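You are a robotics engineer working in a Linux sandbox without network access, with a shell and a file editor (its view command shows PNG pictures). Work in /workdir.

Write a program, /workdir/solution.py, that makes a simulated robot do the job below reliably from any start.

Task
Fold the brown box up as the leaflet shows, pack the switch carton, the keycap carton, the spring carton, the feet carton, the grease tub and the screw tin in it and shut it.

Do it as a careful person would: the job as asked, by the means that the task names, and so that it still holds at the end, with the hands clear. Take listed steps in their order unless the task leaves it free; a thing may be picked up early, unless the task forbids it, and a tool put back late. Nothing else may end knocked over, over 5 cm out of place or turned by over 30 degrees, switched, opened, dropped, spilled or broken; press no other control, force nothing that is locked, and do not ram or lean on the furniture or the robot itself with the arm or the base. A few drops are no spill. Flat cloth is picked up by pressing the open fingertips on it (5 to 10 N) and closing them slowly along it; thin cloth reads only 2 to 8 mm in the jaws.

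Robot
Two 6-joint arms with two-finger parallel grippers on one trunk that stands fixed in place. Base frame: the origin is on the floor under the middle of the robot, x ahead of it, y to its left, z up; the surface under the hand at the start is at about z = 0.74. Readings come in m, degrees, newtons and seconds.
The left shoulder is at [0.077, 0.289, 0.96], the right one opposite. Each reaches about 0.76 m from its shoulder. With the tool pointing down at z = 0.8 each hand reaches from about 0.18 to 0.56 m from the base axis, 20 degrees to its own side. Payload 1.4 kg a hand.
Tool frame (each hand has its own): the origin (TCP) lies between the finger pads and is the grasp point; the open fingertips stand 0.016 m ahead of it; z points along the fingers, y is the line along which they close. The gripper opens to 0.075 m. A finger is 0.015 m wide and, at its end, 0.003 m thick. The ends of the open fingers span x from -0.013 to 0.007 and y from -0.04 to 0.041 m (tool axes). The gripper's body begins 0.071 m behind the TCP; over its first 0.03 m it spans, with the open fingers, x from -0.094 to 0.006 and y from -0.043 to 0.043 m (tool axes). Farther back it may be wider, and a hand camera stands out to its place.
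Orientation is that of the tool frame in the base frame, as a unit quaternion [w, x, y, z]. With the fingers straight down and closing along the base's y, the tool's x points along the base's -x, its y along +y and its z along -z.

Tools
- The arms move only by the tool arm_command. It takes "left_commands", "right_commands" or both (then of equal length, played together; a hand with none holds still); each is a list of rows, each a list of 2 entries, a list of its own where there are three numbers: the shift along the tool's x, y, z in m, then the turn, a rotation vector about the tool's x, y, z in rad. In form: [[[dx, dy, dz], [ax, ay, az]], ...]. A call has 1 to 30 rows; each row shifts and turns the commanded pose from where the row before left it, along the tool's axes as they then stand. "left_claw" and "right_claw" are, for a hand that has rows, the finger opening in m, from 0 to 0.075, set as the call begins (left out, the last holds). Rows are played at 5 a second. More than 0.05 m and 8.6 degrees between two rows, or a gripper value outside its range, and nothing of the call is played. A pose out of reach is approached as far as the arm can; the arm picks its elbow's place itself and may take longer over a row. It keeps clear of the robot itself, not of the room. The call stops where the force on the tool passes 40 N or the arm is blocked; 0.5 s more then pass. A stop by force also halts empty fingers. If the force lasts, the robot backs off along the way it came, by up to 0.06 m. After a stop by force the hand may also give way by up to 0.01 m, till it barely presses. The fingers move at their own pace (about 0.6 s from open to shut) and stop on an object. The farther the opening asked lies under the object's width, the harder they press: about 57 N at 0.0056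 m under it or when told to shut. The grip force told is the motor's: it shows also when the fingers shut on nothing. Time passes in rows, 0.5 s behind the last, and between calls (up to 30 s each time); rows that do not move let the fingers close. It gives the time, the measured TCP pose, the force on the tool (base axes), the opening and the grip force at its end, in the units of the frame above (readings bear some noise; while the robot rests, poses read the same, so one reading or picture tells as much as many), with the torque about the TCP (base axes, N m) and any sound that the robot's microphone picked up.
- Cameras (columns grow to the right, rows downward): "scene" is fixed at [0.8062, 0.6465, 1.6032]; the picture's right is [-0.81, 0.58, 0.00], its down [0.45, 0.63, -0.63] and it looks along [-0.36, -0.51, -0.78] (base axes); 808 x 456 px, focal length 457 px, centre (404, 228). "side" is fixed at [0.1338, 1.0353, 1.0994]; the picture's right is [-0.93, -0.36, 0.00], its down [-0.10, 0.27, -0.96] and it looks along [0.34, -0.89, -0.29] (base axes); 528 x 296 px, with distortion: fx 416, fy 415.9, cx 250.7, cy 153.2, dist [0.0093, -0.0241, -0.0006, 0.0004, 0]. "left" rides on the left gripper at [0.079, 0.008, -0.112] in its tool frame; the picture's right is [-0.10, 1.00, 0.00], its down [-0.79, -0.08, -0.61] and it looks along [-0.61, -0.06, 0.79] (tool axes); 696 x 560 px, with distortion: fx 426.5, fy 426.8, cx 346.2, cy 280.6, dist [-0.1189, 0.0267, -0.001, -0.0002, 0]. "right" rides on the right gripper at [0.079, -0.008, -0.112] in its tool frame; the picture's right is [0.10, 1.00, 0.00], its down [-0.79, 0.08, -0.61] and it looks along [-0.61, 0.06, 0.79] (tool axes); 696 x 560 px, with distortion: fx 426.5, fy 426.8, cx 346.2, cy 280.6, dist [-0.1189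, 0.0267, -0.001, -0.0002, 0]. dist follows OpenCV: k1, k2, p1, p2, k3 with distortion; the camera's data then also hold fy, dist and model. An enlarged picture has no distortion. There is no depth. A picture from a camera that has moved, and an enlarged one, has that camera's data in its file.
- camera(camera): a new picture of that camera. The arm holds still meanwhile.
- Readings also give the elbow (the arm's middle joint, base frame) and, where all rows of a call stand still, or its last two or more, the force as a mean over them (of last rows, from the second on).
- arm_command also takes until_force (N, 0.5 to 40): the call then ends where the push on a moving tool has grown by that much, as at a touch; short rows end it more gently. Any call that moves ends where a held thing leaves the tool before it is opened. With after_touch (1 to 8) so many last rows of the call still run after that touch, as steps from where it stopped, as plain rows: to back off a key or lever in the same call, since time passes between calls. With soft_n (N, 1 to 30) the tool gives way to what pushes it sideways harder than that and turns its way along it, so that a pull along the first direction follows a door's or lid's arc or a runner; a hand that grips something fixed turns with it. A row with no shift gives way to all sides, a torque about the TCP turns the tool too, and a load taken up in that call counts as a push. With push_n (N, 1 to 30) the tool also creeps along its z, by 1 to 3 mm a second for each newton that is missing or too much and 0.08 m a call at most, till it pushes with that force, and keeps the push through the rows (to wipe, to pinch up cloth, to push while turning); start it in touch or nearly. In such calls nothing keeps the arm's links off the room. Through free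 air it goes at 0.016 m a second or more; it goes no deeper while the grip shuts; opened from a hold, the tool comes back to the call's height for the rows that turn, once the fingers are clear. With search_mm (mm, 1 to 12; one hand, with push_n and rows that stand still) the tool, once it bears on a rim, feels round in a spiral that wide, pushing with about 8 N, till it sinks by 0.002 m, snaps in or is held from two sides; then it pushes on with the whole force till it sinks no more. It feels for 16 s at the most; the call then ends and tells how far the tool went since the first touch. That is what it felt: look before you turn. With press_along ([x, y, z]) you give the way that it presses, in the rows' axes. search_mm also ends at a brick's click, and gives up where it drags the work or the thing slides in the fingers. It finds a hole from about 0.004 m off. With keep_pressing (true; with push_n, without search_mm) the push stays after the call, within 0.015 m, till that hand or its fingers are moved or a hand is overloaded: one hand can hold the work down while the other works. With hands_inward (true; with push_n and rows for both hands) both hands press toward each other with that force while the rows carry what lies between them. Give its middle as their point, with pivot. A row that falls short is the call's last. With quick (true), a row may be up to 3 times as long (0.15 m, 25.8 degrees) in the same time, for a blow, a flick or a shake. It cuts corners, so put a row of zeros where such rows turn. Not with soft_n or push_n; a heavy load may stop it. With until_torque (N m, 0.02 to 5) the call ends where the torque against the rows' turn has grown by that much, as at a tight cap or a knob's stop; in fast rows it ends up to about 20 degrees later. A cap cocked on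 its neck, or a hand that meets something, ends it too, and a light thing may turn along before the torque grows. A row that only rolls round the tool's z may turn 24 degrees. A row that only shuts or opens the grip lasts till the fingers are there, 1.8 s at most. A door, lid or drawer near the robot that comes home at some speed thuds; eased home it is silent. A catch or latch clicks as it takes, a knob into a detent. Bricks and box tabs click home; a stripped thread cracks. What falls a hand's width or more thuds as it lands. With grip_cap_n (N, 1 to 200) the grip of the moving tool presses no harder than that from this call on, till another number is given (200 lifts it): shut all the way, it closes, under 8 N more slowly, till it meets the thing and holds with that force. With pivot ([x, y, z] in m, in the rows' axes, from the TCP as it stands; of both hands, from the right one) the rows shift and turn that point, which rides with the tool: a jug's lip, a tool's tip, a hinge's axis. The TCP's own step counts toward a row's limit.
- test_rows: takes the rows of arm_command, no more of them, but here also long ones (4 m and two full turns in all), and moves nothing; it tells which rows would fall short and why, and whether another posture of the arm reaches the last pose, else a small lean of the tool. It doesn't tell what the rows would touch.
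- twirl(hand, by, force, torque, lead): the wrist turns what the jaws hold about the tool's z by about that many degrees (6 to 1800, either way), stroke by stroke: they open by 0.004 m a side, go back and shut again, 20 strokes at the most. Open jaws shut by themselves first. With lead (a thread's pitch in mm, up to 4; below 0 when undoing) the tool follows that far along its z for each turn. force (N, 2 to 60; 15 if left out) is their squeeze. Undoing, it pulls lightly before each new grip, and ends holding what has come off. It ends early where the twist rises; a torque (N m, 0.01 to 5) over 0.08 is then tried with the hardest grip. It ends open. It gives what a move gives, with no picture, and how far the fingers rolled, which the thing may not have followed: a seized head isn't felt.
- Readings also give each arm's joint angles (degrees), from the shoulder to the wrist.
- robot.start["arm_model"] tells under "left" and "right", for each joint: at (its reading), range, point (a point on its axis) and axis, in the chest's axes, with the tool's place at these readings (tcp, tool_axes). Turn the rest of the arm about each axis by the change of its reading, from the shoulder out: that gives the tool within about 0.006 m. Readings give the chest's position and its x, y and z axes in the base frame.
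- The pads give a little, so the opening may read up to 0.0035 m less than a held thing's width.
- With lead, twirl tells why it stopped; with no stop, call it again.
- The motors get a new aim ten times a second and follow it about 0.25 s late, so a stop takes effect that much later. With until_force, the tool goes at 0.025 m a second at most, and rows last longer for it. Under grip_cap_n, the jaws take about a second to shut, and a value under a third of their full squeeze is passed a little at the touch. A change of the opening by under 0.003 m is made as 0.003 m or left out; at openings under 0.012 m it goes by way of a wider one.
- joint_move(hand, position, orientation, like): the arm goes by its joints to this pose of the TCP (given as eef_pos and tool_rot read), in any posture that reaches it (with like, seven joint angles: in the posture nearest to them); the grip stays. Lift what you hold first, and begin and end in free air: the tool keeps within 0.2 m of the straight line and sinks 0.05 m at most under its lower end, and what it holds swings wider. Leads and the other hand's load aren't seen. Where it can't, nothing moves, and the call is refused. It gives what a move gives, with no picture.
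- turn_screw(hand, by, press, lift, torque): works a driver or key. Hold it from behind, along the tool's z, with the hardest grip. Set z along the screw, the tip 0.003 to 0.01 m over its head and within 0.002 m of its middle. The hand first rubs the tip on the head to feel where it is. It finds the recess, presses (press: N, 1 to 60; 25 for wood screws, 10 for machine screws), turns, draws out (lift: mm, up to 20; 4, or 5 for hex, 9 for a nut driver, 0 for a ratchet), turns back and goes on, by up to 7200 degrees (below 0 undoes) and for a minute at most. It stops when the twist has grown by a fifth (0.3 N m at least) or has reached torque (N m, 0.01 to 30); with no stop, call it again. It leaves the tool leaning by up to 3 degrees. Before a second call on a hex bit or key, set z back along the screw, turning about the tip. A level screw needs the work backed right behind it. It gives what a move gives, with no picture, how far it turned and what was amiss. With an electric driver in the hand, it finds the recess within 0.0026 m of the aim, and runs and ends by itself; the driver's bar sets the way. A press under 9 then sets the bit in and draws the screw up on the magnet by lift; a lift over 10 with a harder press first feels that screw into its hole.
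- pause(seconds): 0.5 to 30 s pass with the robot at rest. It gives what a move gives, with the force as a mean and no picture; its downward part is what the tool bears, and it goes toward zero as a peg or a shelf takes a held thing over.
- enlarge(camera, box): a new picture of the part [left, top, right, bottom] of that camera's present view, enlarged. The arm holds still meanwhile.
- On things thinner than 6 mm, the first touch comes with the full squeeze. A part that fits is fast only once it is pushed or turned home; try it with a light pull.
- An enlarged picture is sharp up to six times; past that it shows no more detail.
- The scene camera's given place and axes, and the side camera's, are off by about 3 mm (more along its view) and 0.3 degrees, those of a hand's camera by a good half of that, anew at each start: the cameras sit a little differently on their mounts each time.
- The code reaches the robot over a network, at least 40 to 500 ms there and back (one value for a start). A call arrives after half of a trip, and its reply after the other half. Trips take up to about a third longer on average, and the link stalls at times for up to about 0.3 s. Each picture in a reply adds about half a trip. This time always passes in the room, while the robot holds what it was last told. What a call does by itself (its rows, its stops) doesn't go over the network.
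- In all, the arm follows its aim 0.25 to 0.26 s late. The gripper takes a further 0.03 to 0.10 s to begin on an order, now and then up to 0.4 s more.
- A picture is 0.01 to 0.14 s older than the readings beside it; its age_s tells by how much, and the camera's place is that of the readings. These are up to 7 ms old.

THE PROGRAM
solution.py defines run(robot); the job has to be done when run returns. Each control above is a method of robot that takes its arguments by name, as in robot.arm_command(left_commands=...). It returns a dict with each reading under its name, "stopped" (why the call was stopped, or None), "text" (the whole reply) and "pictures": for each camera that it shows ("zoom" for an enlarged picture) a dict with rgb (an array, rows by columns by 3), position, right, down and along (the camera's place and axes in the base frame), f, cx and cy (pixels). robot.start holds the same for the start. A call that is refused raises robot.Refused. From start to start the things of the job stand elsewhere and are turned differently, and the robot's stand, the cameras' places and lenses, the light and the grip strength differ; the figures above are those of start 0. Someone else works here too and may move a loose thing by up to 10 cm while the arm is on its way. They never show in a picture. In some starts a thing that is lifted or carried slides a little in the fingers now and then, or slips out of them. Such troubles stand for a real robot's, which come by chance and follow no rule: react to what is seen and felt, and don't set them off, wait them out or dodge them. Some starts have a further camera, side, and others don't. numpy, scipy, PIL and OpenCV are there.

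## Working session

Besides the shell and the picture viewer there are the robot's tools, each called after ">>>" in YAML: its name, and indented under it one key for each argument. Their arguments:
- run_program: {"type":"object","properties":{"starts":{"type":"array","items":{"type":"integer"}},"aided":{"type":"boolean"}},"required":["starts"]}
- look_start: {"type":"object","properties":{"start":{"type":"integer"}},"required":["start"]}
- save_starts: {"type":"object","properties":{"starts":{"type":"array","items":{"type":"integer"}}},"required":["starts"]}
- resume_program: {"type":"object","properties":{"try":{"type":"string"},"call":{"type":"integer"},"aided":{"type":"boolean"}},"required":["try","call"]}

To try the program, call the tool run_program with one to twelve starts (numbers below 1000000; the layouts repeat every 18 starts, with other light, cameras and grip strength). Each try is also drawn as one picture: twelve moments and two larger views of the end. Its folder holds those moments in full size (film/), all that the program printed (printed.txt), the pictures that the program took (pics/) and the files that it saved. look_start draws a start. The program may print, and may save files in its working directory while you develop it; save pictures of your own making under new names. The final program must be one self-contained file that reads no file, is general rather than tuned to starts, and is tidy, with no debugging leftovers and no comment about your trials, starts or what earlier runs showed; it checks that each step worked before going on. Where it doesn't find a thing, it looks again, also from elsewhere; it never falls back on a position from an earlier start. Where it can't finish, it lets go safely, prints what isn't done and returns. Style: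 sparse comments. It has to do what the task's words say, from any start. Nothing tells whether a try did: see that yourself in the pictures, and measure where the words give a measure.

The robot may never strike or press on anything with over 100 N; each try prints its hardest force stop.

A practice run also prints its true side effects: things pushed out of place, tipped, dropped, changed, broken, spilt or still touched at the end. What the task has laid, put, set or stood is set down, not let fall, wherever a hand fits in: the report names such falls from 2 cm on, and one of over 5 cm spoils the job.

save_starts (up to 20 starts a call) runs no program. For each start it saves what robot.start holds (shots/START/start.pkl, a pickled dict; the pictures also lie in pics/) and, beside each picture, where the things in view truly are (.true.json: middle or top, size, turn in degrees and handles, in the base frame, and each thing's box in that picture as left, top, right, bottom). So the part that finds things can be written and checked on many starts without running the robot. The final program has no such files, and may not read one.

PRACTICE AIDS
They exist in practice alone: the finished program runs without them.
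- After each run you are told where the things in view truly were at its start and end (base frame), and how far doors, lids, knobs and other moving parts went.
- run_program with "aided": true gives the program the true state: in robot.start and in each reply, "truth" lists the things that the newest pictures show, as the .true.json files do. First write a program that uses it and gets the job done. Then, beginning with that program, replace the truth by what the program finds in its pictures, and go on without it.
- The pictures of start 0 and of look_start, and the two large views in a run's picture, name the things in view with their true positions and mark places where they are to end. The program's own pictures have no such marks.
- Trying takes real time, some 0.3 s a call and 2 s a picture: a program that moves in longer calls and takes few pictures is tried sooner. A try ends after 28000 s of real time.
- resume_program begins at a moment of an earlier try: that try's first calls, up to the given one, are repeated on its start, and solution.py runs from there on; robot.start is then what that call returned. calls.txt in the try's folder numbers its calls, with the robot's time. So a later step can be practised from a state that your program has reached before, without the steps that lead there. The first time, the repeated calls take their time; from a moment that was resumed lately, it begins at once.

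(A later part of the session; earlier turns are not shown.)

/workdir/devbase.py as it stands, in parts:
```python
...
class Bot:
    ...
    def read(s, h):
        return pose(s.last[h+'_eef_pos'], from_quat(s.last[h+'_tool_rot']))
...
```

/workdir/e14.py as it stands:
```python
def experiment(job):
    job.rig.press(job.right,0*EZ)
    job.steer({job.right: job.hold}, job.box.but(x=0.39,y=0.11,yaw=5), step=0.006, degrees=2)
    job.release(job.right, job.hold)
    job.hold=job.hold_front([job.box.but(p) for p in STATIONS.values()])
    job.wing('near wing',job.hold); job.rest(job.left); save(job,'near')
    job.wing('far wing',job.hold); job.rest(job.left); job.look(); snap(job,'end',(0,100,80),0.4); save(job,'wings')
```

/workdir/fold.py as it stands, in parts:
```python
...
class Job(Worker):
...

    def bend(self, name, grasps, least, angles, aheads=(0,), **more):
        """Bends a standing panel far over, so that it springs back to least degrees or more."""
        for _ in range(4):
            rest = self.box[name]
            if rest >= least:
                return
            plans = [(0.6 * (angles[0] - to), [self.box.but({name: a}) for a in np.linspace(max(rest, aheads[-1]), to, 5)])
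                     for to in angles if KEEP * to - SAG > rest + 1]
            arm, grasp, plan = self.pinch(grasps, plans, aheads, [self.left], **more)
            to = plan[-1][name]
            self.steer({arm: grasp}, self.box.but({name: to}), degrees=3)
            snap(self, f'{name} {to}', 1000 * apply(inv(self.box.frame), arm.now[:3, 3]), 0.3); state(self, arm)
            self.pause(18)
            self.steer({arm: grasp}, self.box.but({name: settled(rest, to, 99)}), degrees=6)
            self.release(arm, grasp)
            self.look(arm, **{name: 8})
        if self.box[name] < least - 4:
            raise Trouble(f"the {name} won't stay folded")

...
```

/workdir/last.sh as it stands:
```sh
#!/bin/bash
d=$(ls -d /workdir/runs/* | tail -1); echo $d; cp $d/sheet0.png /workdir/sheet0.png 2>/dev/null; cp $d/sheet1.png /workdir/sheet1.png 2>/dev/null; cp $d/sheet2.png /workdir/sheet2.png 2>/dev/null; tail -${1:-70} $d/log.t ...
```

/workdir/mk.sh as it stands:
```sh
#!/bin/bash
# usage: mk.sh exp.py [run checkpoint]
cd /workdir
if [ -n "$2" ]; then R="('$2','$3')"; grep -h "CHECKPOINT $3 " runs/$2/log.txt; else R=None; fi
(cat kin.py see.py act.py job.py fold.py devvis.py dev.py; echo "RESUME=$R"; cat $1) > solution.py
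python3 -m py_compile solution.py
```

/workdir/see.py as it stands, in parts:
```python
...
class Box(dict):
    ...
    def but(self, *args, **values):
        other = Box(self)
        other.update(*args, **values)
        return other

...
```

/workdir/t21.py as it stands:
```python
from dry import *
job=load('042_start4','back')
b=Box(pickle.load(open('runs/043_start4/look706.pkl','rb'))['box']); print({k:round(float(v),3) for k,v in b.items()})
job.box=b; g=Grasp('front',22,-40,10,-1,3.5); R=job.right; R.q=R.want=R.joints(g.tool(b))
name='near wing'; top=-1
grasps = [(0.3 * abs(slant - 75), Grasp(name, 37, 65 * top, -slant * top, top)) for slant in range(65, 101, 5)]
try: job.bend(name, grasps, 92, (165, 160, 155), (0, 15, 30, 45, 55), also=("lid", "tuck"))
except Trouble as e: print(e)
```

```bash
cd /workdir && python3 - <<'E'
s=open('fold.py').read()
s=s.replace("def bend(self, name, grasps, least, angles, aheads=(0,), **more):","def bend(self, name, grasps, least, angles, aheads=(0,), yields=(), **more):")
s=s.replace("[self.box.but({name: a}) for a in np.linspace(max(rest, aheads[-1]), to, 5)])","[self.box.but(yields if a > 125 else (), **{name: a}) for a in np.linspace(max(rest, aheads[-1]), to, 5)])")
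s=s.replace("""(0, 15, 30, 45, 55), also=("lid", "tuck"))""","""(0, 15, 30, 45, 55), dict(tuck=-30), also=("lid", "tuck"))""")
open('fold.py','w').write(s)
E
sed -i 's/(0, 15, 30, 45, 55), also/(0, 15, 30, 45, 55), dict(tuck=-30), also/' t21.py; python3 t21.py;  ./mk.sh e14.py 042_start4 back
```

```text
{'x': 0.416, 'y': 0.11, 'yaw': 12.745, 'z': 0.0, 'roll': 0.0, 'pitch': 0.0, 'front': 90.317, 'rim': 82.0, 'inner': 98.0, 'back': 39.051, 'lid': 23.719, 'tuck': -0.572, 'near': 90.0, 'near front ear': 90.0, 'near back ear': 93.826, 'near wing': 0.0, 'far': 90.0, 'far front ear': 90.0, 'far back ear': 91.385, 'far wing': 0.0}
choose the near wing panel left ((37, -65, 75, -1), 45, [{'x': np.float6 11.8 of 33
      route left 39 rows, direct 35 1.9 s
choose the near wing panel left ((37, -65, 90, -1), 0, [{'x':  -3.0 of 76
      route left 6 rows, direct 5 0.1 s
CHECKPOINT back call 692
```

>>> resume_program:
  try: "042_start4"
  call: 692
  aided: true

```text
start 4: the program ran to its end; ended at 1214 s after 20 calls; force stops 0; side effects: parcel front is still touched; parcel inner is still touched; picture: runs/044_start4/film.png
truly, at the start (base frame, m): brown box middle [0.457, 0.197, 0.741], turned -11.0 degrees; switch carton middle [0.389, -0.084, 0.762], turned -93.0 degrees; brown box inside top [0.457, 0.199, 0.743], turned -11.0 degrees; keycap carton middle [0.479, -0.169, 0.763], turned -93.0 degrees; spring carton middle [0.579, -0.095, 0.761], turned -93.0 degrees; feet carton middle [0.384, -0.164, 0.761], turned -93.0 degrees; grease tub middle [0.484, -0.089, 0.762], turned -93.0 degrees; screw tin middle [0.574, -0.175, 0.761], turned -93.0 degrees; brown box left front ear middle [0.311, 0.115, 0.741], turned to -0.0 degrees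 (shut 90.0, open 0.0); brown box left side middle [0.331, 0.221, 0.741], turned to 0.0 degrees (shut 90.0, open 0.0); brown box front wall middle [0.437, 0.091, 0.741], turned to -0.0 degrees (shut 90.0, open 0.0); brown box wall top middle [0.431, 0.061, 0.741], turned to -0.0 degrees (shut 90.0, open 0.0); brown box inner wall middle [0.426, 0.032, 0.741], turned to -0.0 degrees (shut 90.0, open 0.0); brown box left back ear middle [0.351, 0.326, 0.741], turned to 0.0 degrees (shut 90.0, open 0.0); brown box back wall middle [0.477, 0.303, 0.741], turned to -0.0 degrees (shut 90.0, open 0.0); brown box right front ear middle [0.563, 0.068, 0.741], turned to -0.0 degrees (shut 90.0, open 0.0)
truly, at the end (base frame, m): brown box middle [0.412, 0.118, 0.741], turned 14.0 degrees; switch carton middle [0.437, -0.103, 0.762], turned -95.0 degrees; brown box inside top [0.412, 0.12, 0.743], turned 14.0 degrees; keycap carton middle [0.479, -0.169, 0.763], turned -93.0 degrees; spring carton middle [0.579, -0.095, 0.761], turned -93.0 degrees; feet carton middle [0.384, -0.164, 0.761], turned -93.0 degrees; grease tub middle [0.484, -0.089, 0.762], turned -93.0 degrees; brown box left front ear middle [0.361, 0.025, 0.767], turned to 89.6 degrees (shut 90.0, open 0.0); brown box inner wall middle [0.43, 0.045, 0.769], turned to 98.4 degrees (shut 90.0, open 0.0); brown box front wall middle [0.432, 0.039, 0.768], turned to 89.6 degrees (shut 90.0, open 0.0); brown box wall top middle [0.431, 0.042, 0.795], turned to 82.0 degrees (shut 90.0, open 0.0); brown box left lid wing middle [0.26, 0.25, 0.843], turned to 0.4 degrees (shut 90.0, open 0.0); brown box left side middle [0.314, 0.095, 0.768], turned to 91.2 degrees (shut 90.0, open 0.0); brown box right front ear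 middle [0.502, 0.059, 0.769], turned to 89.6 degrees (shut 90.0, open 0.0); brown box lid flap middle [0.363, 0.323, 0.926], turned to 1.0 degrees (shut 90.0, open 0.0); brown box lid middle [0.375, 0.276, 0.84], turned to 23.8 degrees (shut 90.0, open 0.0)
truly, parts that move: brown box left front ear turns from 90 (shut) to 0 (open) degrees: -0 at the start, -0 to 89.6 on the way, 89.6 at the end; brown box left side turns from 90 (shut) to 0 (open) degrees: 0 at the start, 0 to 91.3 on the way, 91.2 at the end; brown box front wall turns from 90 (shut) to 0 (open) degrees: -0 at the start, -0 to 89.8 on the way, 89.6 at the end; brown box wall top turns from 90 (shut) to 0 (open) degrees: -0 at the start, -0 to 82 on the way, 82 at the end; brown box inner wall turns from 90 (shut) to 0 (open) degrees: -0 at the start, -0 to 98.5 on the way, 98.4 at the end; brown box left back ear turns from 90 (shut) to 0 (open) degrees: 0 at the start, 0 to 90.1 on the way, 90.1 at the end; brown box back wall turns from 90 (shut) to 0 (open) degrees: -0 at the start, -0 to 39.6 on the way, 38.3 at the end; brown box right front ear turns from 90 (shut) to 0 (open) degrees: -0 at the start, -0 to 89.6 on the way, 89.6 at the end
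FAILED
```

```bash
cd /workdir && ./last.sh 70 200
```

```text
/workdir/runs/044_start4
choose the front panel right ((22, -40, 10, -1), 0, [{'x': 0.42, 'y': -5.7 of 12
look 700 0.73/228 0.49/84 [ 1.  -1.5  0.6] err 4.4 -7.9 -0.9 front=90/90
     right tip [-39.8 -78.1  20.4] lag [ 0.2 -0.1 -1.6] push [0. 0. 0.] F [-0.8 -1.2  0.2] open 8.6 grip 60.1
look 706 0.65/218  err 4.7 -7.8 -1.1 
choose the near wing panel left ((37, np.float64(-65.0), np.float64(75.0 12.4 of 30
look 710 0.69/152 0.52/153 [-0.  -0.2  1.5] err 4.3 -7.7 -1.1 near wing=2/0
     left tip [-123.1  154.5  148.4] lag [-0.8 -1.3 -4.5] push [0. 0. 0.] F [-0.9  0.7 -0.4] open 0.0 grip 45.8
Traceback (most recent call last):
  File "solution.py", line 1683, in run
    experiment(job)
    ~~~~~~~~~~^^^^^
  File "solution.py", line 1711, in experiment
    job.wing('near wing',job.hold); job.rest(job.left); save(job,'near')
    ~~~~~~~~^^^^^^^^^^^^^^^^^^^^^^
  File "solution.py", line 1571, in wing
    self.bend(name, grasps, 92, (165, 160, 155), (0, 15, 30, 45, 55), dict(tuck=-30), also=("lid", "tuck"))
    ~~~~~~~~~^^^^^^^^^^^^^^^^^^^^^^^^^^^^^^^^^^^^^^^^^^^^^^^^^^^^^^^^^^^^^^^^^^^^^^^^^^^^^^^^^^^^^^^^^^^^^^
  File "solution.py", line 1547, in bend
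    arm, grasp, plan = self.pinch(grasps, plans, aheads, [self.left], **more)
                       ~~~~~~~~~~^^^^^^^^^^^^^^^^^^^^^^^^^^^^^^^^^^^^^^^^^^^^
  File "solution.py", line 1331, in pinch
    raise Trouble(f"the {name} panel was missed")
<run_path>.Trouble: the near wing panel was missed
```

```bash
cd /workdir && wc -l kin.py see.py act.py job.py fold.py dev.py devvis.py && cat kin.py see.py
```

```text
  130 kin.py
  449 see.py
  284 act.py
  339 job.py
  374 fold.py
   92 dev.py
   36 devvis.py
 1704 total
import itertools
import math

import cv2
import numpy as np
from scipy.optimize import least_squares
from scipy.spatial import ConvexHull, cKDTree
from scipy.spatial.transform import Rotation as Rot

np.set_printoptions(precision=4, suppress=True, linewidth=160)
EX, EY, EZ = np.eye(3)
OTHER = {"left": "right", "right": "left"}


def unit(v):
    v = np.asarray(v, float)
    return v / np.linalg.norm(v)


def rot(axis, degrees):
    return Rot.from_rotvec(unit(axis) * math.radians(degrees)).as_matrix()


def rotvec(R):
    return Rot.from_matrix(R).as_rotvec()


def from_quat(q):
    return Rot.from_quat([q[1], q[2], q[3], q[0]]).as_matrix()


def to_quat(R):
    x, y, z, w = Rot.from_matrix(R).as_quat()
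    return [float(w), float(x), float(y), float(z)]


def pose(p, R=None):
    T = np.eye(4)
    T[:3, 3] = p
    if R is not None:
        T[:3, :3] = R
    return T


def inv(T):
    return pose(-T[:3, :3].T @ T[:3, 3], T[:3, :3].T)


def apply(T, p):
    return np.asarray(p, float) @ T[:3, :3].T + T[:3, 3]


def frame(z, y):
    z = unit(z)
    y = unit(np.asarray(y, float) - np.dot(y, z) * z)
    return np.column_stack([np.cross(y, z), y, z])


def turn_about(point, axis, angle):
    k = np.array([[0, -axis[2], axis[1]], [axis[2], 0, -axis[0]], [-axis[1], axis[0], 0]])
    R = np.eye(3) + math.sin(angle) * k + (1 - math.cos(angle)) * k @ k
    return pose(point - R @ point, R)


class Chain:
    """One arm's kinematics, in the base frame."""

    def __init__(self, model, chest):
        use = [0, 1, 3, 4, 5, 6]
        self.at = np.radians(model["at"])[use]
        self.limits = np.radians(model["range"])[use]
        self.points = apply(chest, np.array(model["point"])[use])
        self.axes = np.array([unit(chest[:3, :3] @ model["axis"][j]) for j in use])
        self.tool = chest @ pose(model["tcp"], Rot.from_matrix(np.array(model["tool_axes"]).T).as_matrix())
        square = np.radians([0, 0, 90, 0, 90, 0])
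        links = self.links(square)
        p = [apply(T, point) for T, point in zip(links, self.points)]
        self.signs = np.sign([links[j][:3, :3] @ self.axes[j] @ e for j, e in ((0, EZ), (4, EZ), (5, EX))])
        self.square = self.forward(square)
        self.wrist = apply(inv(self.square), [p[4][0], p[5][1], p[5][2]])
        self.knee = apply(inv(links[2]), [p[2][0], p[3][1], p[3][2]])
        self.motor = apply(inv(links[3]), apply(self.square, self.wrist) + 0.065 * EZ)
        self.bones = [complex(*d[[2, 0]]) for d in (p[1] - p[0], p[2] - p[1], p[3] - p[2], (p[4] - p[3]) * EX)]

    def links(self, q):
        T, out = np.eye(4), []
        for point, axis, angle in zip(self.points, self.axes, q - self.at):
            T = T @ turn_about(point, axis, angle)
            out.append(T)
        return out

    def forward(self, q):
        return self.links(q)[-1] @ self.tool

    def jacobian(self, q):
        links = self.links(q)
        T = links[-1] @ self.tool
        J = np.zeros((6, 6))
        for j, L in enumerate(links):
            axis = L[:3, :3] @ self.axes[j]
            J[:3, j] = np.cross(axis, T[:3, 3] - apply(L, self.points[j]))
            J[3:, j] = axis
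        return T, J

    def guess(self, goal):
        """The joints for a tool pose, their ranges aside; out of reach, the elbow comes out straight."""
        d = apply(goal, self.wrist) - self.points[0]
        heading = math.atan2(d[1], d[0])
        R = turn_about(0 * EZ, EZ, -heading)[:3, :3] @ goal[:3, :3]
        aside, pitch = math.asin(np.clip(R[1, 2], -1, 1)), math.atan2(-R[2, 2], R[0, 2])
        pitch += 2 * math.pi * (pitch < -math.pi / 2)
        roll = (turn_about(0 * EZ, EY, pitch) @ turn_about(0 * EZ, EZ, aside))[:3, :3].T @ R @ self.square[:3, :3].T
        neck, upper, fore, hand = self.bones
        span = complex(d[2], math.hypot(d[0], d[1])) - neck - hand * np.exp(1j * pitch)
        cosine = (abs(span) ** 2 - abs(upper) ** 2 - abs(fore) ** 2) / (2 * abs(upper * fore))
        elbow = math.acos(np.clip(cosine, -1, 1)) - np.angle(fore / upper)
        shoulder = np.angle(span / (upper + fore * np.exp(1j * elbow)))
        first, fifth, sixth = self.signs * [heading, aside, math.atan2(roll[2, 1], roll[1, 1])]
        return np.array([first, shoulder, elbow + math.pi / 2, pitch - shoulder - elbow, fifth + math.pi / 2, sixth])

    def solve(self, goal, q):
        w = np.array([1, 1, 1, 0.2, 0.2, 0.2])
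        for _ in range(8):
            T, J = self.jacobian(q)
            e = w * np.r_[goal[:3, 3] - T[:3, 3], rotvec(goal[:3, :3] @ T[:3, :3].T)]
            if np.linalg.norm(e) < 2e-5:
                break
            J = w[:, None] * J
            q = q + np.clip(np.linalg.solve(J.T @ J + 1e-5 * np.eye(6), J.T @ e), -0.1, 0.1)
        return q


# ---------------------------------------------------------------- the box

TABLE = 0.74
CARD = 0.003


def _blank():
    """Panels as name: (parent, hinge point, hinge axis, outline); flat, in mm.

    x runs from the near side to the far side, y from the front wall to the lid."""
    def mirrored(half):
        return half + [(-x, y) for x, y in reversed(half)]

    panels = {
        "base": (None, (0, 0), (1, 0), mirrored([(101.5, -81.5), (101.5, 81.5)])),
        "front": ("base", (0, -81.5), (-1, 0), mirrored([(102.5, -134.5), (102.5, -81.5)])),
        "rim": ("front", (0, -134.5), (-1, 0), mirrored([(98.7, -141.5), (98.7, -134.5)])),
        "inner": ("rim", (0, -141.5), (-1, 0), mirrored([(96, -192.7), (98.7, -141.5)])),
        "back": ("base", (0, 81.5), (1, 0), mirrored([(101.5, 81.5), (101.5, 134.5)])),
        "lid": ("back", (0, 134.5), (1, 0), mirrored([(97, 134.5), (97, 287.7)])),
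        "tuck": ("lid", (0, 287.7), (1, 0), mirrored([(91.5, 287.7), (81, 331)])),
    }
    for name, s in (("near", -1), ("far", 1)):
        def side(points):
            return [(s * x, y) for x, y in points][::s]

        ear = [(104.5, 78), (153, 78), (153, 119), (143, 138), (104.5, 138)]
        panels[name] = ("base", (s * 101.5, 0), (0, -s), side([(101.5, -78), (154.5, -78), (154.5, 78), (101.5, 78)]))
        panels[name + " front ear"] = (name, (0, -78), (-1, 0), side([(x, -y) for x, y in reversed(ear)]))
        panels[name + " back ear"] = (name, (0, 78), (1, 0), side(ear))
        panels[name + " wing"] = ("lid", (s * 97, 0), (0, -s), side(
            [(97, 141), (107, 143), (115, 149), (129, 167), (142.3, 191.5), (142.3, 263), (97, 281)]))
    return {name: (parent, np.r_[point, 0] / 1000, np.r_[axis, 0.0], np.c_[outline, np.zeros(len(outline))] / 1000)
            for name, (parent, point, axis, outline) in panels.items()}


PANELS = _blank()
NAMES = list(PANELS)
SLOTS = [np.array([(s * 0.0375, -0.0736, 0), (s * 0.074, -0.0736, 0), (s * 0.074, -0.078, 0), (s * 0.0375, -0.078, 0)])[::s]
         for s in (1, -1)]
PLACE = ("x", "y", "yaw", "z", "roll", "pitch")


class Box(dict):
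    """Where the base lies (m, degrees) and how far each crease is folded (degrees)."""

    def __init__(self, *args, **values):
        super().__init__({key: 0.0 for key in PLACE + tuple(NAMES[1:])})
        self.update(*args, **values)

    def but(self, *args, **values):
        other = Box(self)
        other.update(*args, **values)
        return other

    @property
    def frame(self):
        R = Rot.from_euler("ZYX", [self["yaw"], self["pitch"], self["roll"]], degrees=True).as_matrix()
        return pose([self["x"], self["y"], TABLE + CARD / 2 + self["z"]], R)

    def panels(self):
        out = {"base": self.frame}
        for name in NAMES[1:]:
            parent, point, axis, _ = PANELS[name]
            out[name] = out[parent] @ turn_about(point, axis, math.radians(self[name]))
        return out


def _free_edges(step=0.006):
    """Samples of the cut edges: panel index, point, direction (the card lies to its left)."""
    index, points, directions = [], [], []
    loops = [(i, PANELS[name][3]) for i, name in enumerate(NAMES)] + [(0, slot) for slot in SLOTS]
    for k, (i, loop) in enumerate(loops):
        for a, b in zip(loop, np.roll(loop, -1, 0)):
            length = np.linalg.norm(b - a)
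            d = (b - a) / length
            n = int(length / step)
            for p in a + np.outer((np.arange(n) + 0.5) / max(n, 1), b - a):
                beyond = p + 0.0005 * np.cross(d, EZ)
                if k < len(NAMES) and any(_within(PANELS[m][3], beyond[None])[0] for m in NAMES):
                    continue
                index.append(i), points.append(p), directions.append(d)
    return np.array(index), np.array(points), np.array(directions)


def _within(outline, points, margin=0.0):
    edge = np.roll(outline, -1, 0) - outline
    normal = np.c_[-edge[:, 1], edge[:, 0]] / np.linalg.norm(edge, axis=1)[:, None]
    return (points[:, :2] @ normal.T - (outline[:, :2] * normal).sum(1) > margin).all(1)


EDGE_PANEL, EDGE_POINT, EDGE_ALONG = _free_edges()


# ---------------------------------------------------------------- pictures

class View:
    """A picture with its camera; T is the camera's frame (right, down, along)."""

    def __init__(self, picture, T=None):
        self.rgb = picture["rgb"]
        axes = np.column_stack([picture[k] for k in ("right", "down", "along")])
        self.told = pose(picture["position"], Rot.from_matrix(axes).as_matrix())
        self.T = self.told if T is None else T
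        self.f = np.array([picture["f"], picture.get("fy", picture["f"])])
        self.centre = np.array([picture["cx"], picture["cy"]]) - 0.5
        self.dist = picture.get("dist")
        self.size = np.array(self.rgb.shape[1::-1])
        self.light = cv2.GaussianBlur(np.log(self.rgb.astype(np.float32) + 12), (0, 0), 0.7)
        self.hidden = np.zeros(self.rgb.shape[:2], np.uint8)

    def pixels(self, points, T=None):
        T = self.T if T is None else T
        d = (np.asarray(points, float) - T[:3, 3]) @ T[:3, :3]
        z = np.maximum(d[..., 2], 1e-3)
        x, y = d[..., 0] / z, d[..., 1] / z
        if self.dist is not None:
            k1, k2, p1, p2, k3 = self.dist
            r2 = np.minimum(x * x + y * y, 2.0)
            s = 1 + r2 * (k1 + r2 * (k2 + r2 * k3))
            x, y = x * s + 2 * p1 * x * y + p2 * (r2 + 2 * x * x), y * s + p1 * (r2 + 2 * y * y) + 2 * p2 * x * y
        return np.stack([x, y], -1) * self.f + self.centre

    def sample(self, image, uv):
        uv = np.asarray(uv, np.float32)
        grid = uv.reshape(len(uv), -1, 2)
        out = cv2.remap(image, grid, None, cv2.INTER_LINEAR, borderMode=cv2.BORDER_REPLICATE)
        return out.reshape(uv.shape[:-1] + image.shape[2:])

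    def shows(self, uv, margin=3):
        inside = ((uv > margin) & (uv < self.size - 1 - margin)).all(-1)
        ij = np.clip(np.nan_to_num(uv), 0, self.size - 1).astype(int)
        return inside & (self.hidden[ij[..., 1], ij[..., 0]] == 0)

    def hide(self, solids):
        for corners in solids:
            depth = (corners - self.T[:3, 3]) @ self.T[:3, 2]
            if depth.min() > 0.015:
                uv = np.clip(self.pixels(corners), -3000, 3000).astype(np.int32)
                cv2.fillConvexPoly(self.hidden, cv2.convexHull(uv), 1)


def block(x, y, z):
    return np.array([(a, b, c) for a in x for b in y for c in z], float)


def hand_solids(opening, grow=0.0):
    """Convex parts of a hand, in its tool frame."""
    g, half = grow, opening / 2
    parts = [block((-0.094 - g, 0.008 + g), (-0.048 - g, 0.048 + g), (-0.1, -0.069 + 2 * g)),
             block((-0.076 - g, -0.012 + g), (-0.032 - g, 0.032 + g), (-0.21, -0.1))]
    for s in (-1, 1):
        tip, waist, root = (block((x - g, 0.007 + g), (s * (half - g), s * (half + thick + g)), (z,)) for x, thick, z in (
            (-0.009, 0.003, 0.016 + g), (-0.032, 0.008, -0.012), (-0.072, 0.026, -0.052)))
        heel = block((-0.094 - g, 0.007 + g), (s * (half - g), s * (half + 0.03 + g)), (-0.05, -0.075))
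        parts += [np.r_[tip, waist], np.r_[waist, root], heel]
    return parts


# ---------------------------------------------------------------- fitting the box to pictures

def edge_points(box):
    """The cut edges' middle line, direction and face normal in the room."""
    frames = np.array([T for T in map(box.panels().get, NAMES)])[EDGE_PANEL]
    R = frames[:, :3, :3]
    return (np.einsum("nij,nj->ni", R, EDGE_POINT) + frames[:, :3, 3],
            np.einsum("nij,nj->ni", R, EDGE_ALONG), R[:, :, 2])


def unblocked(box, eye, points, own):
    """Whether no other panel stands between the eye and each point."""
    clear = np.ones(len(points), bool)
    frames = box.panels()
    for i, name in enumerate(NAMES):
        T = inv(frames[name])
        e, p = apply(T, eye), apply(T, points)
        with np.errstate(divide="ignore", invalid="ignore"):
            t = (e[2] - np.sign(e[2]) * CARD / 2) / (e[2] - p[:, 2])
        behind = (t > 0) & (t < 1) & (np.abs(p[:, 2] - np.sign(e[2]) * CARD / 2) > 0.0008) & (own != i)
        clear &= ~(behind & _within(PANELS[name][3], e + np.nan_to_num(t)[:, None] * (p - e), -0.0015))
    return clear


def seen_edges(view, box, T, panels=None):
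    """The edges of the faces turned to the camera: index, side of the card, pixel, normal out of the face."""
    points, along, normal = edge_points(box)
    ray = T[:3, 3] - points
    facing = (ray * normal).sum(1) / np.linalg.norm(ray, axis=1)
    side = np.sign(facing)
    points = points + normal * side[:, None] * CARD / 2
    uv = view.pixels(points, T)
    tangent = view.pixels(points + 0.001 * along, T) - uv
    length = np.linalg.norm(tangent, axis=1)
    out = np.c_[-tangent[:, 1], tangent[:, 0]] * (side / np.maximum(length, 1e-6))[:, None]
    depth = -ray @ T[:3, 2]
    ok = (np.abs(facing) > 0.02) & (depth > 0.03) & (length * depth > 0.00025 * view.f[0]) & view.shows(uv)
    if panels is not None:
        ok &= np.isin(EDGE_PANEL, [NAMES.index(name) for name in panels])
    ok[ok] = unblocked(box, T[:3, 3], points[ok], EDGE_PANEL[ok])
    return np.flatnonzero(ok), side[ok], uv[ok], out[ok]


def profiles(view, uv, out, reach):
    """Step in log brightness across each edge, at offsets -reach..reach pixels along its normal."""
    steps = np.arange(-reach - 1, reach + 1.01, 0.5)
    tangent = np.c_[-out[:, 1], out[:, 0]]
    grid = uv[:, None, None] + steps[None, :, None, None] * out[:, None, None] \
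        + np.array([-2.0, 0, 2.0])[None, None, :, None] * tangent[:, None, None]
    light = view.sample(view.light, grid).mean(2)
    return steps[2:-2], light[:, :-4] - light[:, 4:]


def nudge(T, d, about):
    """T moved by d[:3] and turned by the rotation vector d[3:] round a point."""
    R = Rot.from_rotvec(d[3:]).as_matrix()
    return pose(about + d[:3] - R @ about, R) @ T


def adjust(views, model, count, reaches, panels=None):
    """Fits count unknowns of spread 1 so that the box's edges meet those in the pictures.

    model(x) gives the box and each view's camera frame. Returns x and, per view and
    panel, how many edge samples were found and how many were in sight."""
    x = np.zeros(count)
    for reach in reaches:
        box, cameras = model(x)
        matches = []
        for view, T in zip(views, cameras):
            index, side, uv, out = seen_edges(view, box, T, panels)
            shift, weight = find_steps(view, uv, out, reach, lambda step: np.maximum(step, -0.6 * step))
            matches.append((index, side, uv + shift[:, None] * out, out, weight))

        def misses(x):
            box, cameras = model(x)
            points, _, normal = edge_points(box)
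            return np.concatenate([
                ((view.pixels(points[index] + normal[index] * side[:, None] * CARD / 2, T) - uv) * out).sum(1)
                for view, T, (index, side, uv, out, _) in zip(views, cameras, matches)])

        x = robust_step(misses, x, np.concatenate([m[4] for m in matches]), reach)
    miss = np.split(np.abs(misses(x)), np.cumsum([len(m[0]) for m in matches])[:-1])
    report = np.array([[np.bincount(EDGE_PANEL[m[0]], w, len(NAMES)) for w in ((d < 1.3) * m[4], None)]
                       for m, d in zip(matches, miss)])
    for view, T in zip(views, model(x)[1]):
        view.T = T
    return x, report


def find_steps(view, uv, out, reach, strength_of):
    """How far along out the best brightness step lies from each pixel, and how clear it is."""
    if len(uv) == 0:
        return np.zeros(0), np.zeros(0)
    offsets, step = profiles(view, uv, out, reach)
    strength = strength_of(step.mean(2))
    best = (np.minimum(strength, 0.25 + 0.2 * strength) * np.exp(-0.5 * (offsets / reach) ** 2)).argmax(1)
    best = np.clip(best, 1, len(offsets) - 2)
    a, b, c = (strength[np.arange(len(best)), best + k] for k in (-1, 0, 1))
    shift = offsets[best] + 0.5 * np.clip((a - c) / np.minimum(2 * (a - 2 * b + c), -1e-6), -1, 1)
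    return shift, np.clip((b - 0.02) / 0.08, 0, 1) * (b >= 0.97 * np.maximum(a, c))


def robust_step(misses, x, weights, reach):
    miss = misses(x)
    J = np.column_stack([(misses(x + 1e-3 * e) - miss) / 1e-3 for e in np.eye(len(x))])
    dx = np.zeros(len(x))
    for width in np.geomspace(reach, max(0.25 * reach, 0.6), 6):
        w = weights / (1 + ((miss + J @ dx) / width) ** 2) ** 2 / (1 + width) ** 2
        dx = -np.linalg.solve(J.T @ (w[:, None] * J) + np.eye(len(x)), J.T @ (w * miss) + x)
    return x + dx


def fit(views, box, free, loose, reaches=(8, 5, 3, 2, 2), panels=None):
    """Fits the box's values named in free (name: spread) and the cameras.

    loose gives for each view None or (spread in m, spread in degrees, the point it turns about)."""
    keys = list(free)
    movers = [i for i, spread in enumerate(loose) if spread is not None]
    scale = np.r_[[free[k] for k in keys],
                  [v for i in movers for v in [loose[i][0]] * 3 + [math.radians(loose[i][1])] * 3]]
    starts = [view.T for view in views]

    def model(x):
        v = x * scale
        cameras = list(starts)
        for n, i in enumerate(movers):
            cameras[i] = nudge(starts[i], v[len(keys) + 6 * n:][:6], loose[i][2])
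        return box.but({k: box[k] + d for k, d in zip(keys, v)}), cameras

    x, report = adjust(views, model, len(scale), reaches, panels)
    return model(x)[0], report


def tally(report, names=NAMES):
    """How many of these panels' edge samples were found, and how many were in sight."""
    return report.reshape(-1, 2, len(NAMES))[:, :, [NAMES.index(n) for n in names]].sum((0, 2))


def share(report, names=NAMES):
    found, sought = tally(report, names)
    return found / max(sought, 1)


def merit(report):
    return report[:, 0].sum() - 0.45 * report[:, 1].sum()


def best_fit(views, boxes, free, loose, reaches, panels=None):
    """Of the fits begun at each of these boxes, the one whose edges show best; later ones must be clearly better."""
    starts, best = [view.T for view in views], None
    for box in boxes:
        for view, T in zip(views, starts):
            view.T = T
        box, report = fit(views, box, free, loose, reaches, panels)
        if best is None or merit(report) > merit(best[1]) + 1.5:
            best = box, report, [view.T for view in views]
    for view, T in zip(views, best[2]):
        view.T = T
    return best[:2]


def offspring(name):
    return [other for other in NAMES if name in lineage(other)]


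def fit_folds(views, box, free, loose):
    """Fits the box; a crease whose spread in free is 8 degrees or more is sought over three times that."""
    unsure = [name for name in NAMES if free.get(name, 0) >= 8]
    starts = [view.T for view in views]
    for i, name in enumerate(unsure):
        shown = [panel for panel in NAMES if not set(unsure[i + 1:]) & set(lineage(panel)) or panel in offspring(name)]
        turns = sorted(np.arange(-3, 3.1, 0.75) * free[name], key=abs)
        box = best_fit(views, [box.but({name: box[name] + by}) for by in turns],
                       {key: min(spread, 4) for key, spread in free.items() if key in PLACE or key in shown}, loose, (12, 7, 4, 2), shown)[0]
        for view, T in zip(views, starts):
            view.T = T
    return fit(views, box, {key: min(spread, 4) for key, spread in free.items()}, loose, (12, 8, 5, 3, 2, 2))


def lineage(name):
    return [name] + lineage(PANELS[name][0]) if name else []


def edge_maps(view, blur):
    """For 12 directions, how sharply the picture darkens that way."""
    grey = view.light.mean(2)
    gx, gy = (cv2.Sobel(grey, cv2.CV_32F, *d) / 4 for d in ((1, 0), (0, 1)))
    size = np.hypot(gx, gy) + 1e-6
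    strong = np.clip((size - 0.03) / 0.12, 0, 1) * (view.hidden == 0)
    maps = []
    for a in np.radians(np.arange(0, 360, 30)):
        m = strong * np.clip(-(gx * math.cos(a) + gy * math.sin(a)) / size, 0, 1) ** 6
        k = 2 * int(blur) + 1
        maps.append(cv2.GaussianBlur(cv2.dilate(m.astype(np.float32), np.ones((k, k))), (0, 0), 0.5 + blur / 2))
    return np.array(maps)


def map_score(view, maps, uv, out):
    """Sum of the edge maps at pixels uv (..., n, 2) whose outward normals are out."""
    way = np.round(np.arctan2(out[..., 1], out[..., 0]) / math.radians(30)).astype(int) % 12
    ij = np.round(uv).astype(int)
    inside = ((ij >= 0) & (ij < view.size)).all(-1)
    ij = np.clip(ij, 0, view.size - 1)
    return (maps[way, ij[..., 1], ij[..., 0]] * inside).sum(-1)


def seek_camera(view, box, pixels=60, degrees=6):
    """Turns the camera to where the box's edges best meet the picture's."""
    index, side, uv, out = seen_edges(view, box, view.T)
    if len(index) < 10:
        return
    points = edge_points(box)[0][index]
    maps = edge_maps(view, 3)
    step = 4 / view.f[0]
    pans = np.arange(-(pixels // 4), pixels // 4 + 1) * step
    best = (-1, None)
    for roll in np.radians(np.arange(-degrees, degrees + 0.1, 1.5)):
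        def turned(a, b):
            return view.T @ pose([0, 0, 0], Rot.from_rotvec([a, b, roll]).as_matrix())
        base = view.pixels(points, turned(0, 0))
        da, db = ((view.pixels(points, turned(*d)) - base) / 0.02 for d in ((0.02, 0), (0, 0.02)))
        score = map_score(view, maps, base + pans[:, None, None, None] * da + pans[None, :, None, None] * db, out)
        i, j = np.unravel_index(score.argmax(), score.shape)
        if score[i, j] > best[0]:
            best = (score[i, j], turned(pans[i], pans[j]))
    view.T = best[1]


def seek_box(view, box, span=0.16, degrees=45):
    """The place near the given one at which the box's edges best meet the picture's."""
    for step, turn, blur in ((0.007, 2.0, 2), (0.002, 0.6, 0)):
        maps = edge_maps(view, blur)
        shifts = np.arange(-span, span + 1e-6, step)
        shifts = np.array([(a, b, 0) for a in shifts for b in shifts])
        best = (-1, None)
        for yaw in box["yaw"] + np.arange(-degrees, degrees + 0.01, turn):
            turned = box.but(yaw=yaw)
            points, along, normal = edge_points(turned)
            side = np.sign(((view.T[:3, 3] - points) * normal).sum(1))
            points = points + normal * side[:, None] * CARD / 2
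            keep = np.flatnonzero(unblocked(turned, view.T[:3, 3], points, EDGE_PANEL))[::2]
            points, along, side = points[keep], along[keep], side[keep]
            tangent = view.pixels(points + 0.001 * along) - view.pixels(points)
            out = np.c_[-tangent[:, 1], tangent[:, 0]] * side[:, None]
            score = map_score(view, maps, view.pixels(points + shifts[:, None]), out)
            if score.max() > best[0]:
                dx, dy, _ = shifts[score.argmax()]
                best = (score.max(), turned.but(x=box["x"] + dx, y=box["y"] + dy))
        box, span, degrees = best[1], 1.5 * step, 1.5 * turn
    return box


def finger_outline(opening):
    """Samples of the fingers' outline as a hand camera sees it: point, direction, outward side."""
    points, along, sides = [], [], []
    outer = [(-50, 23), (-42, 19.8), (-32, 15.5), (-22, 11.4), (-14, 7.8), (-8, 6.4), (0, 5), (8, 3.6), (14, 2.5)]
    inner = [(14, -5.1), (8, -10.4), (0, -17.5), (-8, -23), (-16, -28.7), (-24, -33.5), (-32, -38.6)]
    half = opening * 500
    for s in (-1, 1):
        for line in ([(6.5, s * (half + t), z) for z, t in outer], [(x, s * half, z) for z, x in inner],
                     [(4, s * half, 14.3), (-4.1, s * half, 14.3)], [(6.5, s * (half + 2.2), 14.3), (6.5, s * (half + 0.8), 14.3)]):
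            line = np.array(line) / 1000
            for a, b in zip(line[:-1], line[1:]):
                for u in (0.25, 0.75):
                    points.append(a + u * (b - a)), along.append(unit(b - a)), sides.append(s)
    return np.array(points), np.array(along), np.array(sides)


def fit_mount(views, mount, opening):
    """The hand camera's true frame in the tool's, from where its pictures show the open fingers."""
    points, along, sides = finger_outline(opening)

    def camera(x):
        return nudge(mount, np.r_[x[:3] * 0.0018, x[3:] * 0.002], mount[:3, 3])

    x = np.zeros(6)
    for reach in (14, 10, 6, 4, 2, 2):
        uv = views[0].pixels(points, camera(x))
        tangent = views[0].pixels(points + 0.001 * along, camera(x)) - uv
        out = np.c_[-tangent[:, 1], tangent[:, 0]] * (sides / np.linalg.norm(tangent, axis=1))[:, None]
        found = [find_steps(view, uv, out, reach, lambda step: -step - 0.06) for view in views]

        def misses(x):
            moved = ((views[0].pixels(points, camera(x)) - uv) * out).sum(1)
            return np.concatenate([moved - shift for shift, _ in found])

        x = robust_step(misses, x, 4 * np.concatenate([weight for _, weight in found]) / len(views), 2 * reach)
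    return camera(x)
```

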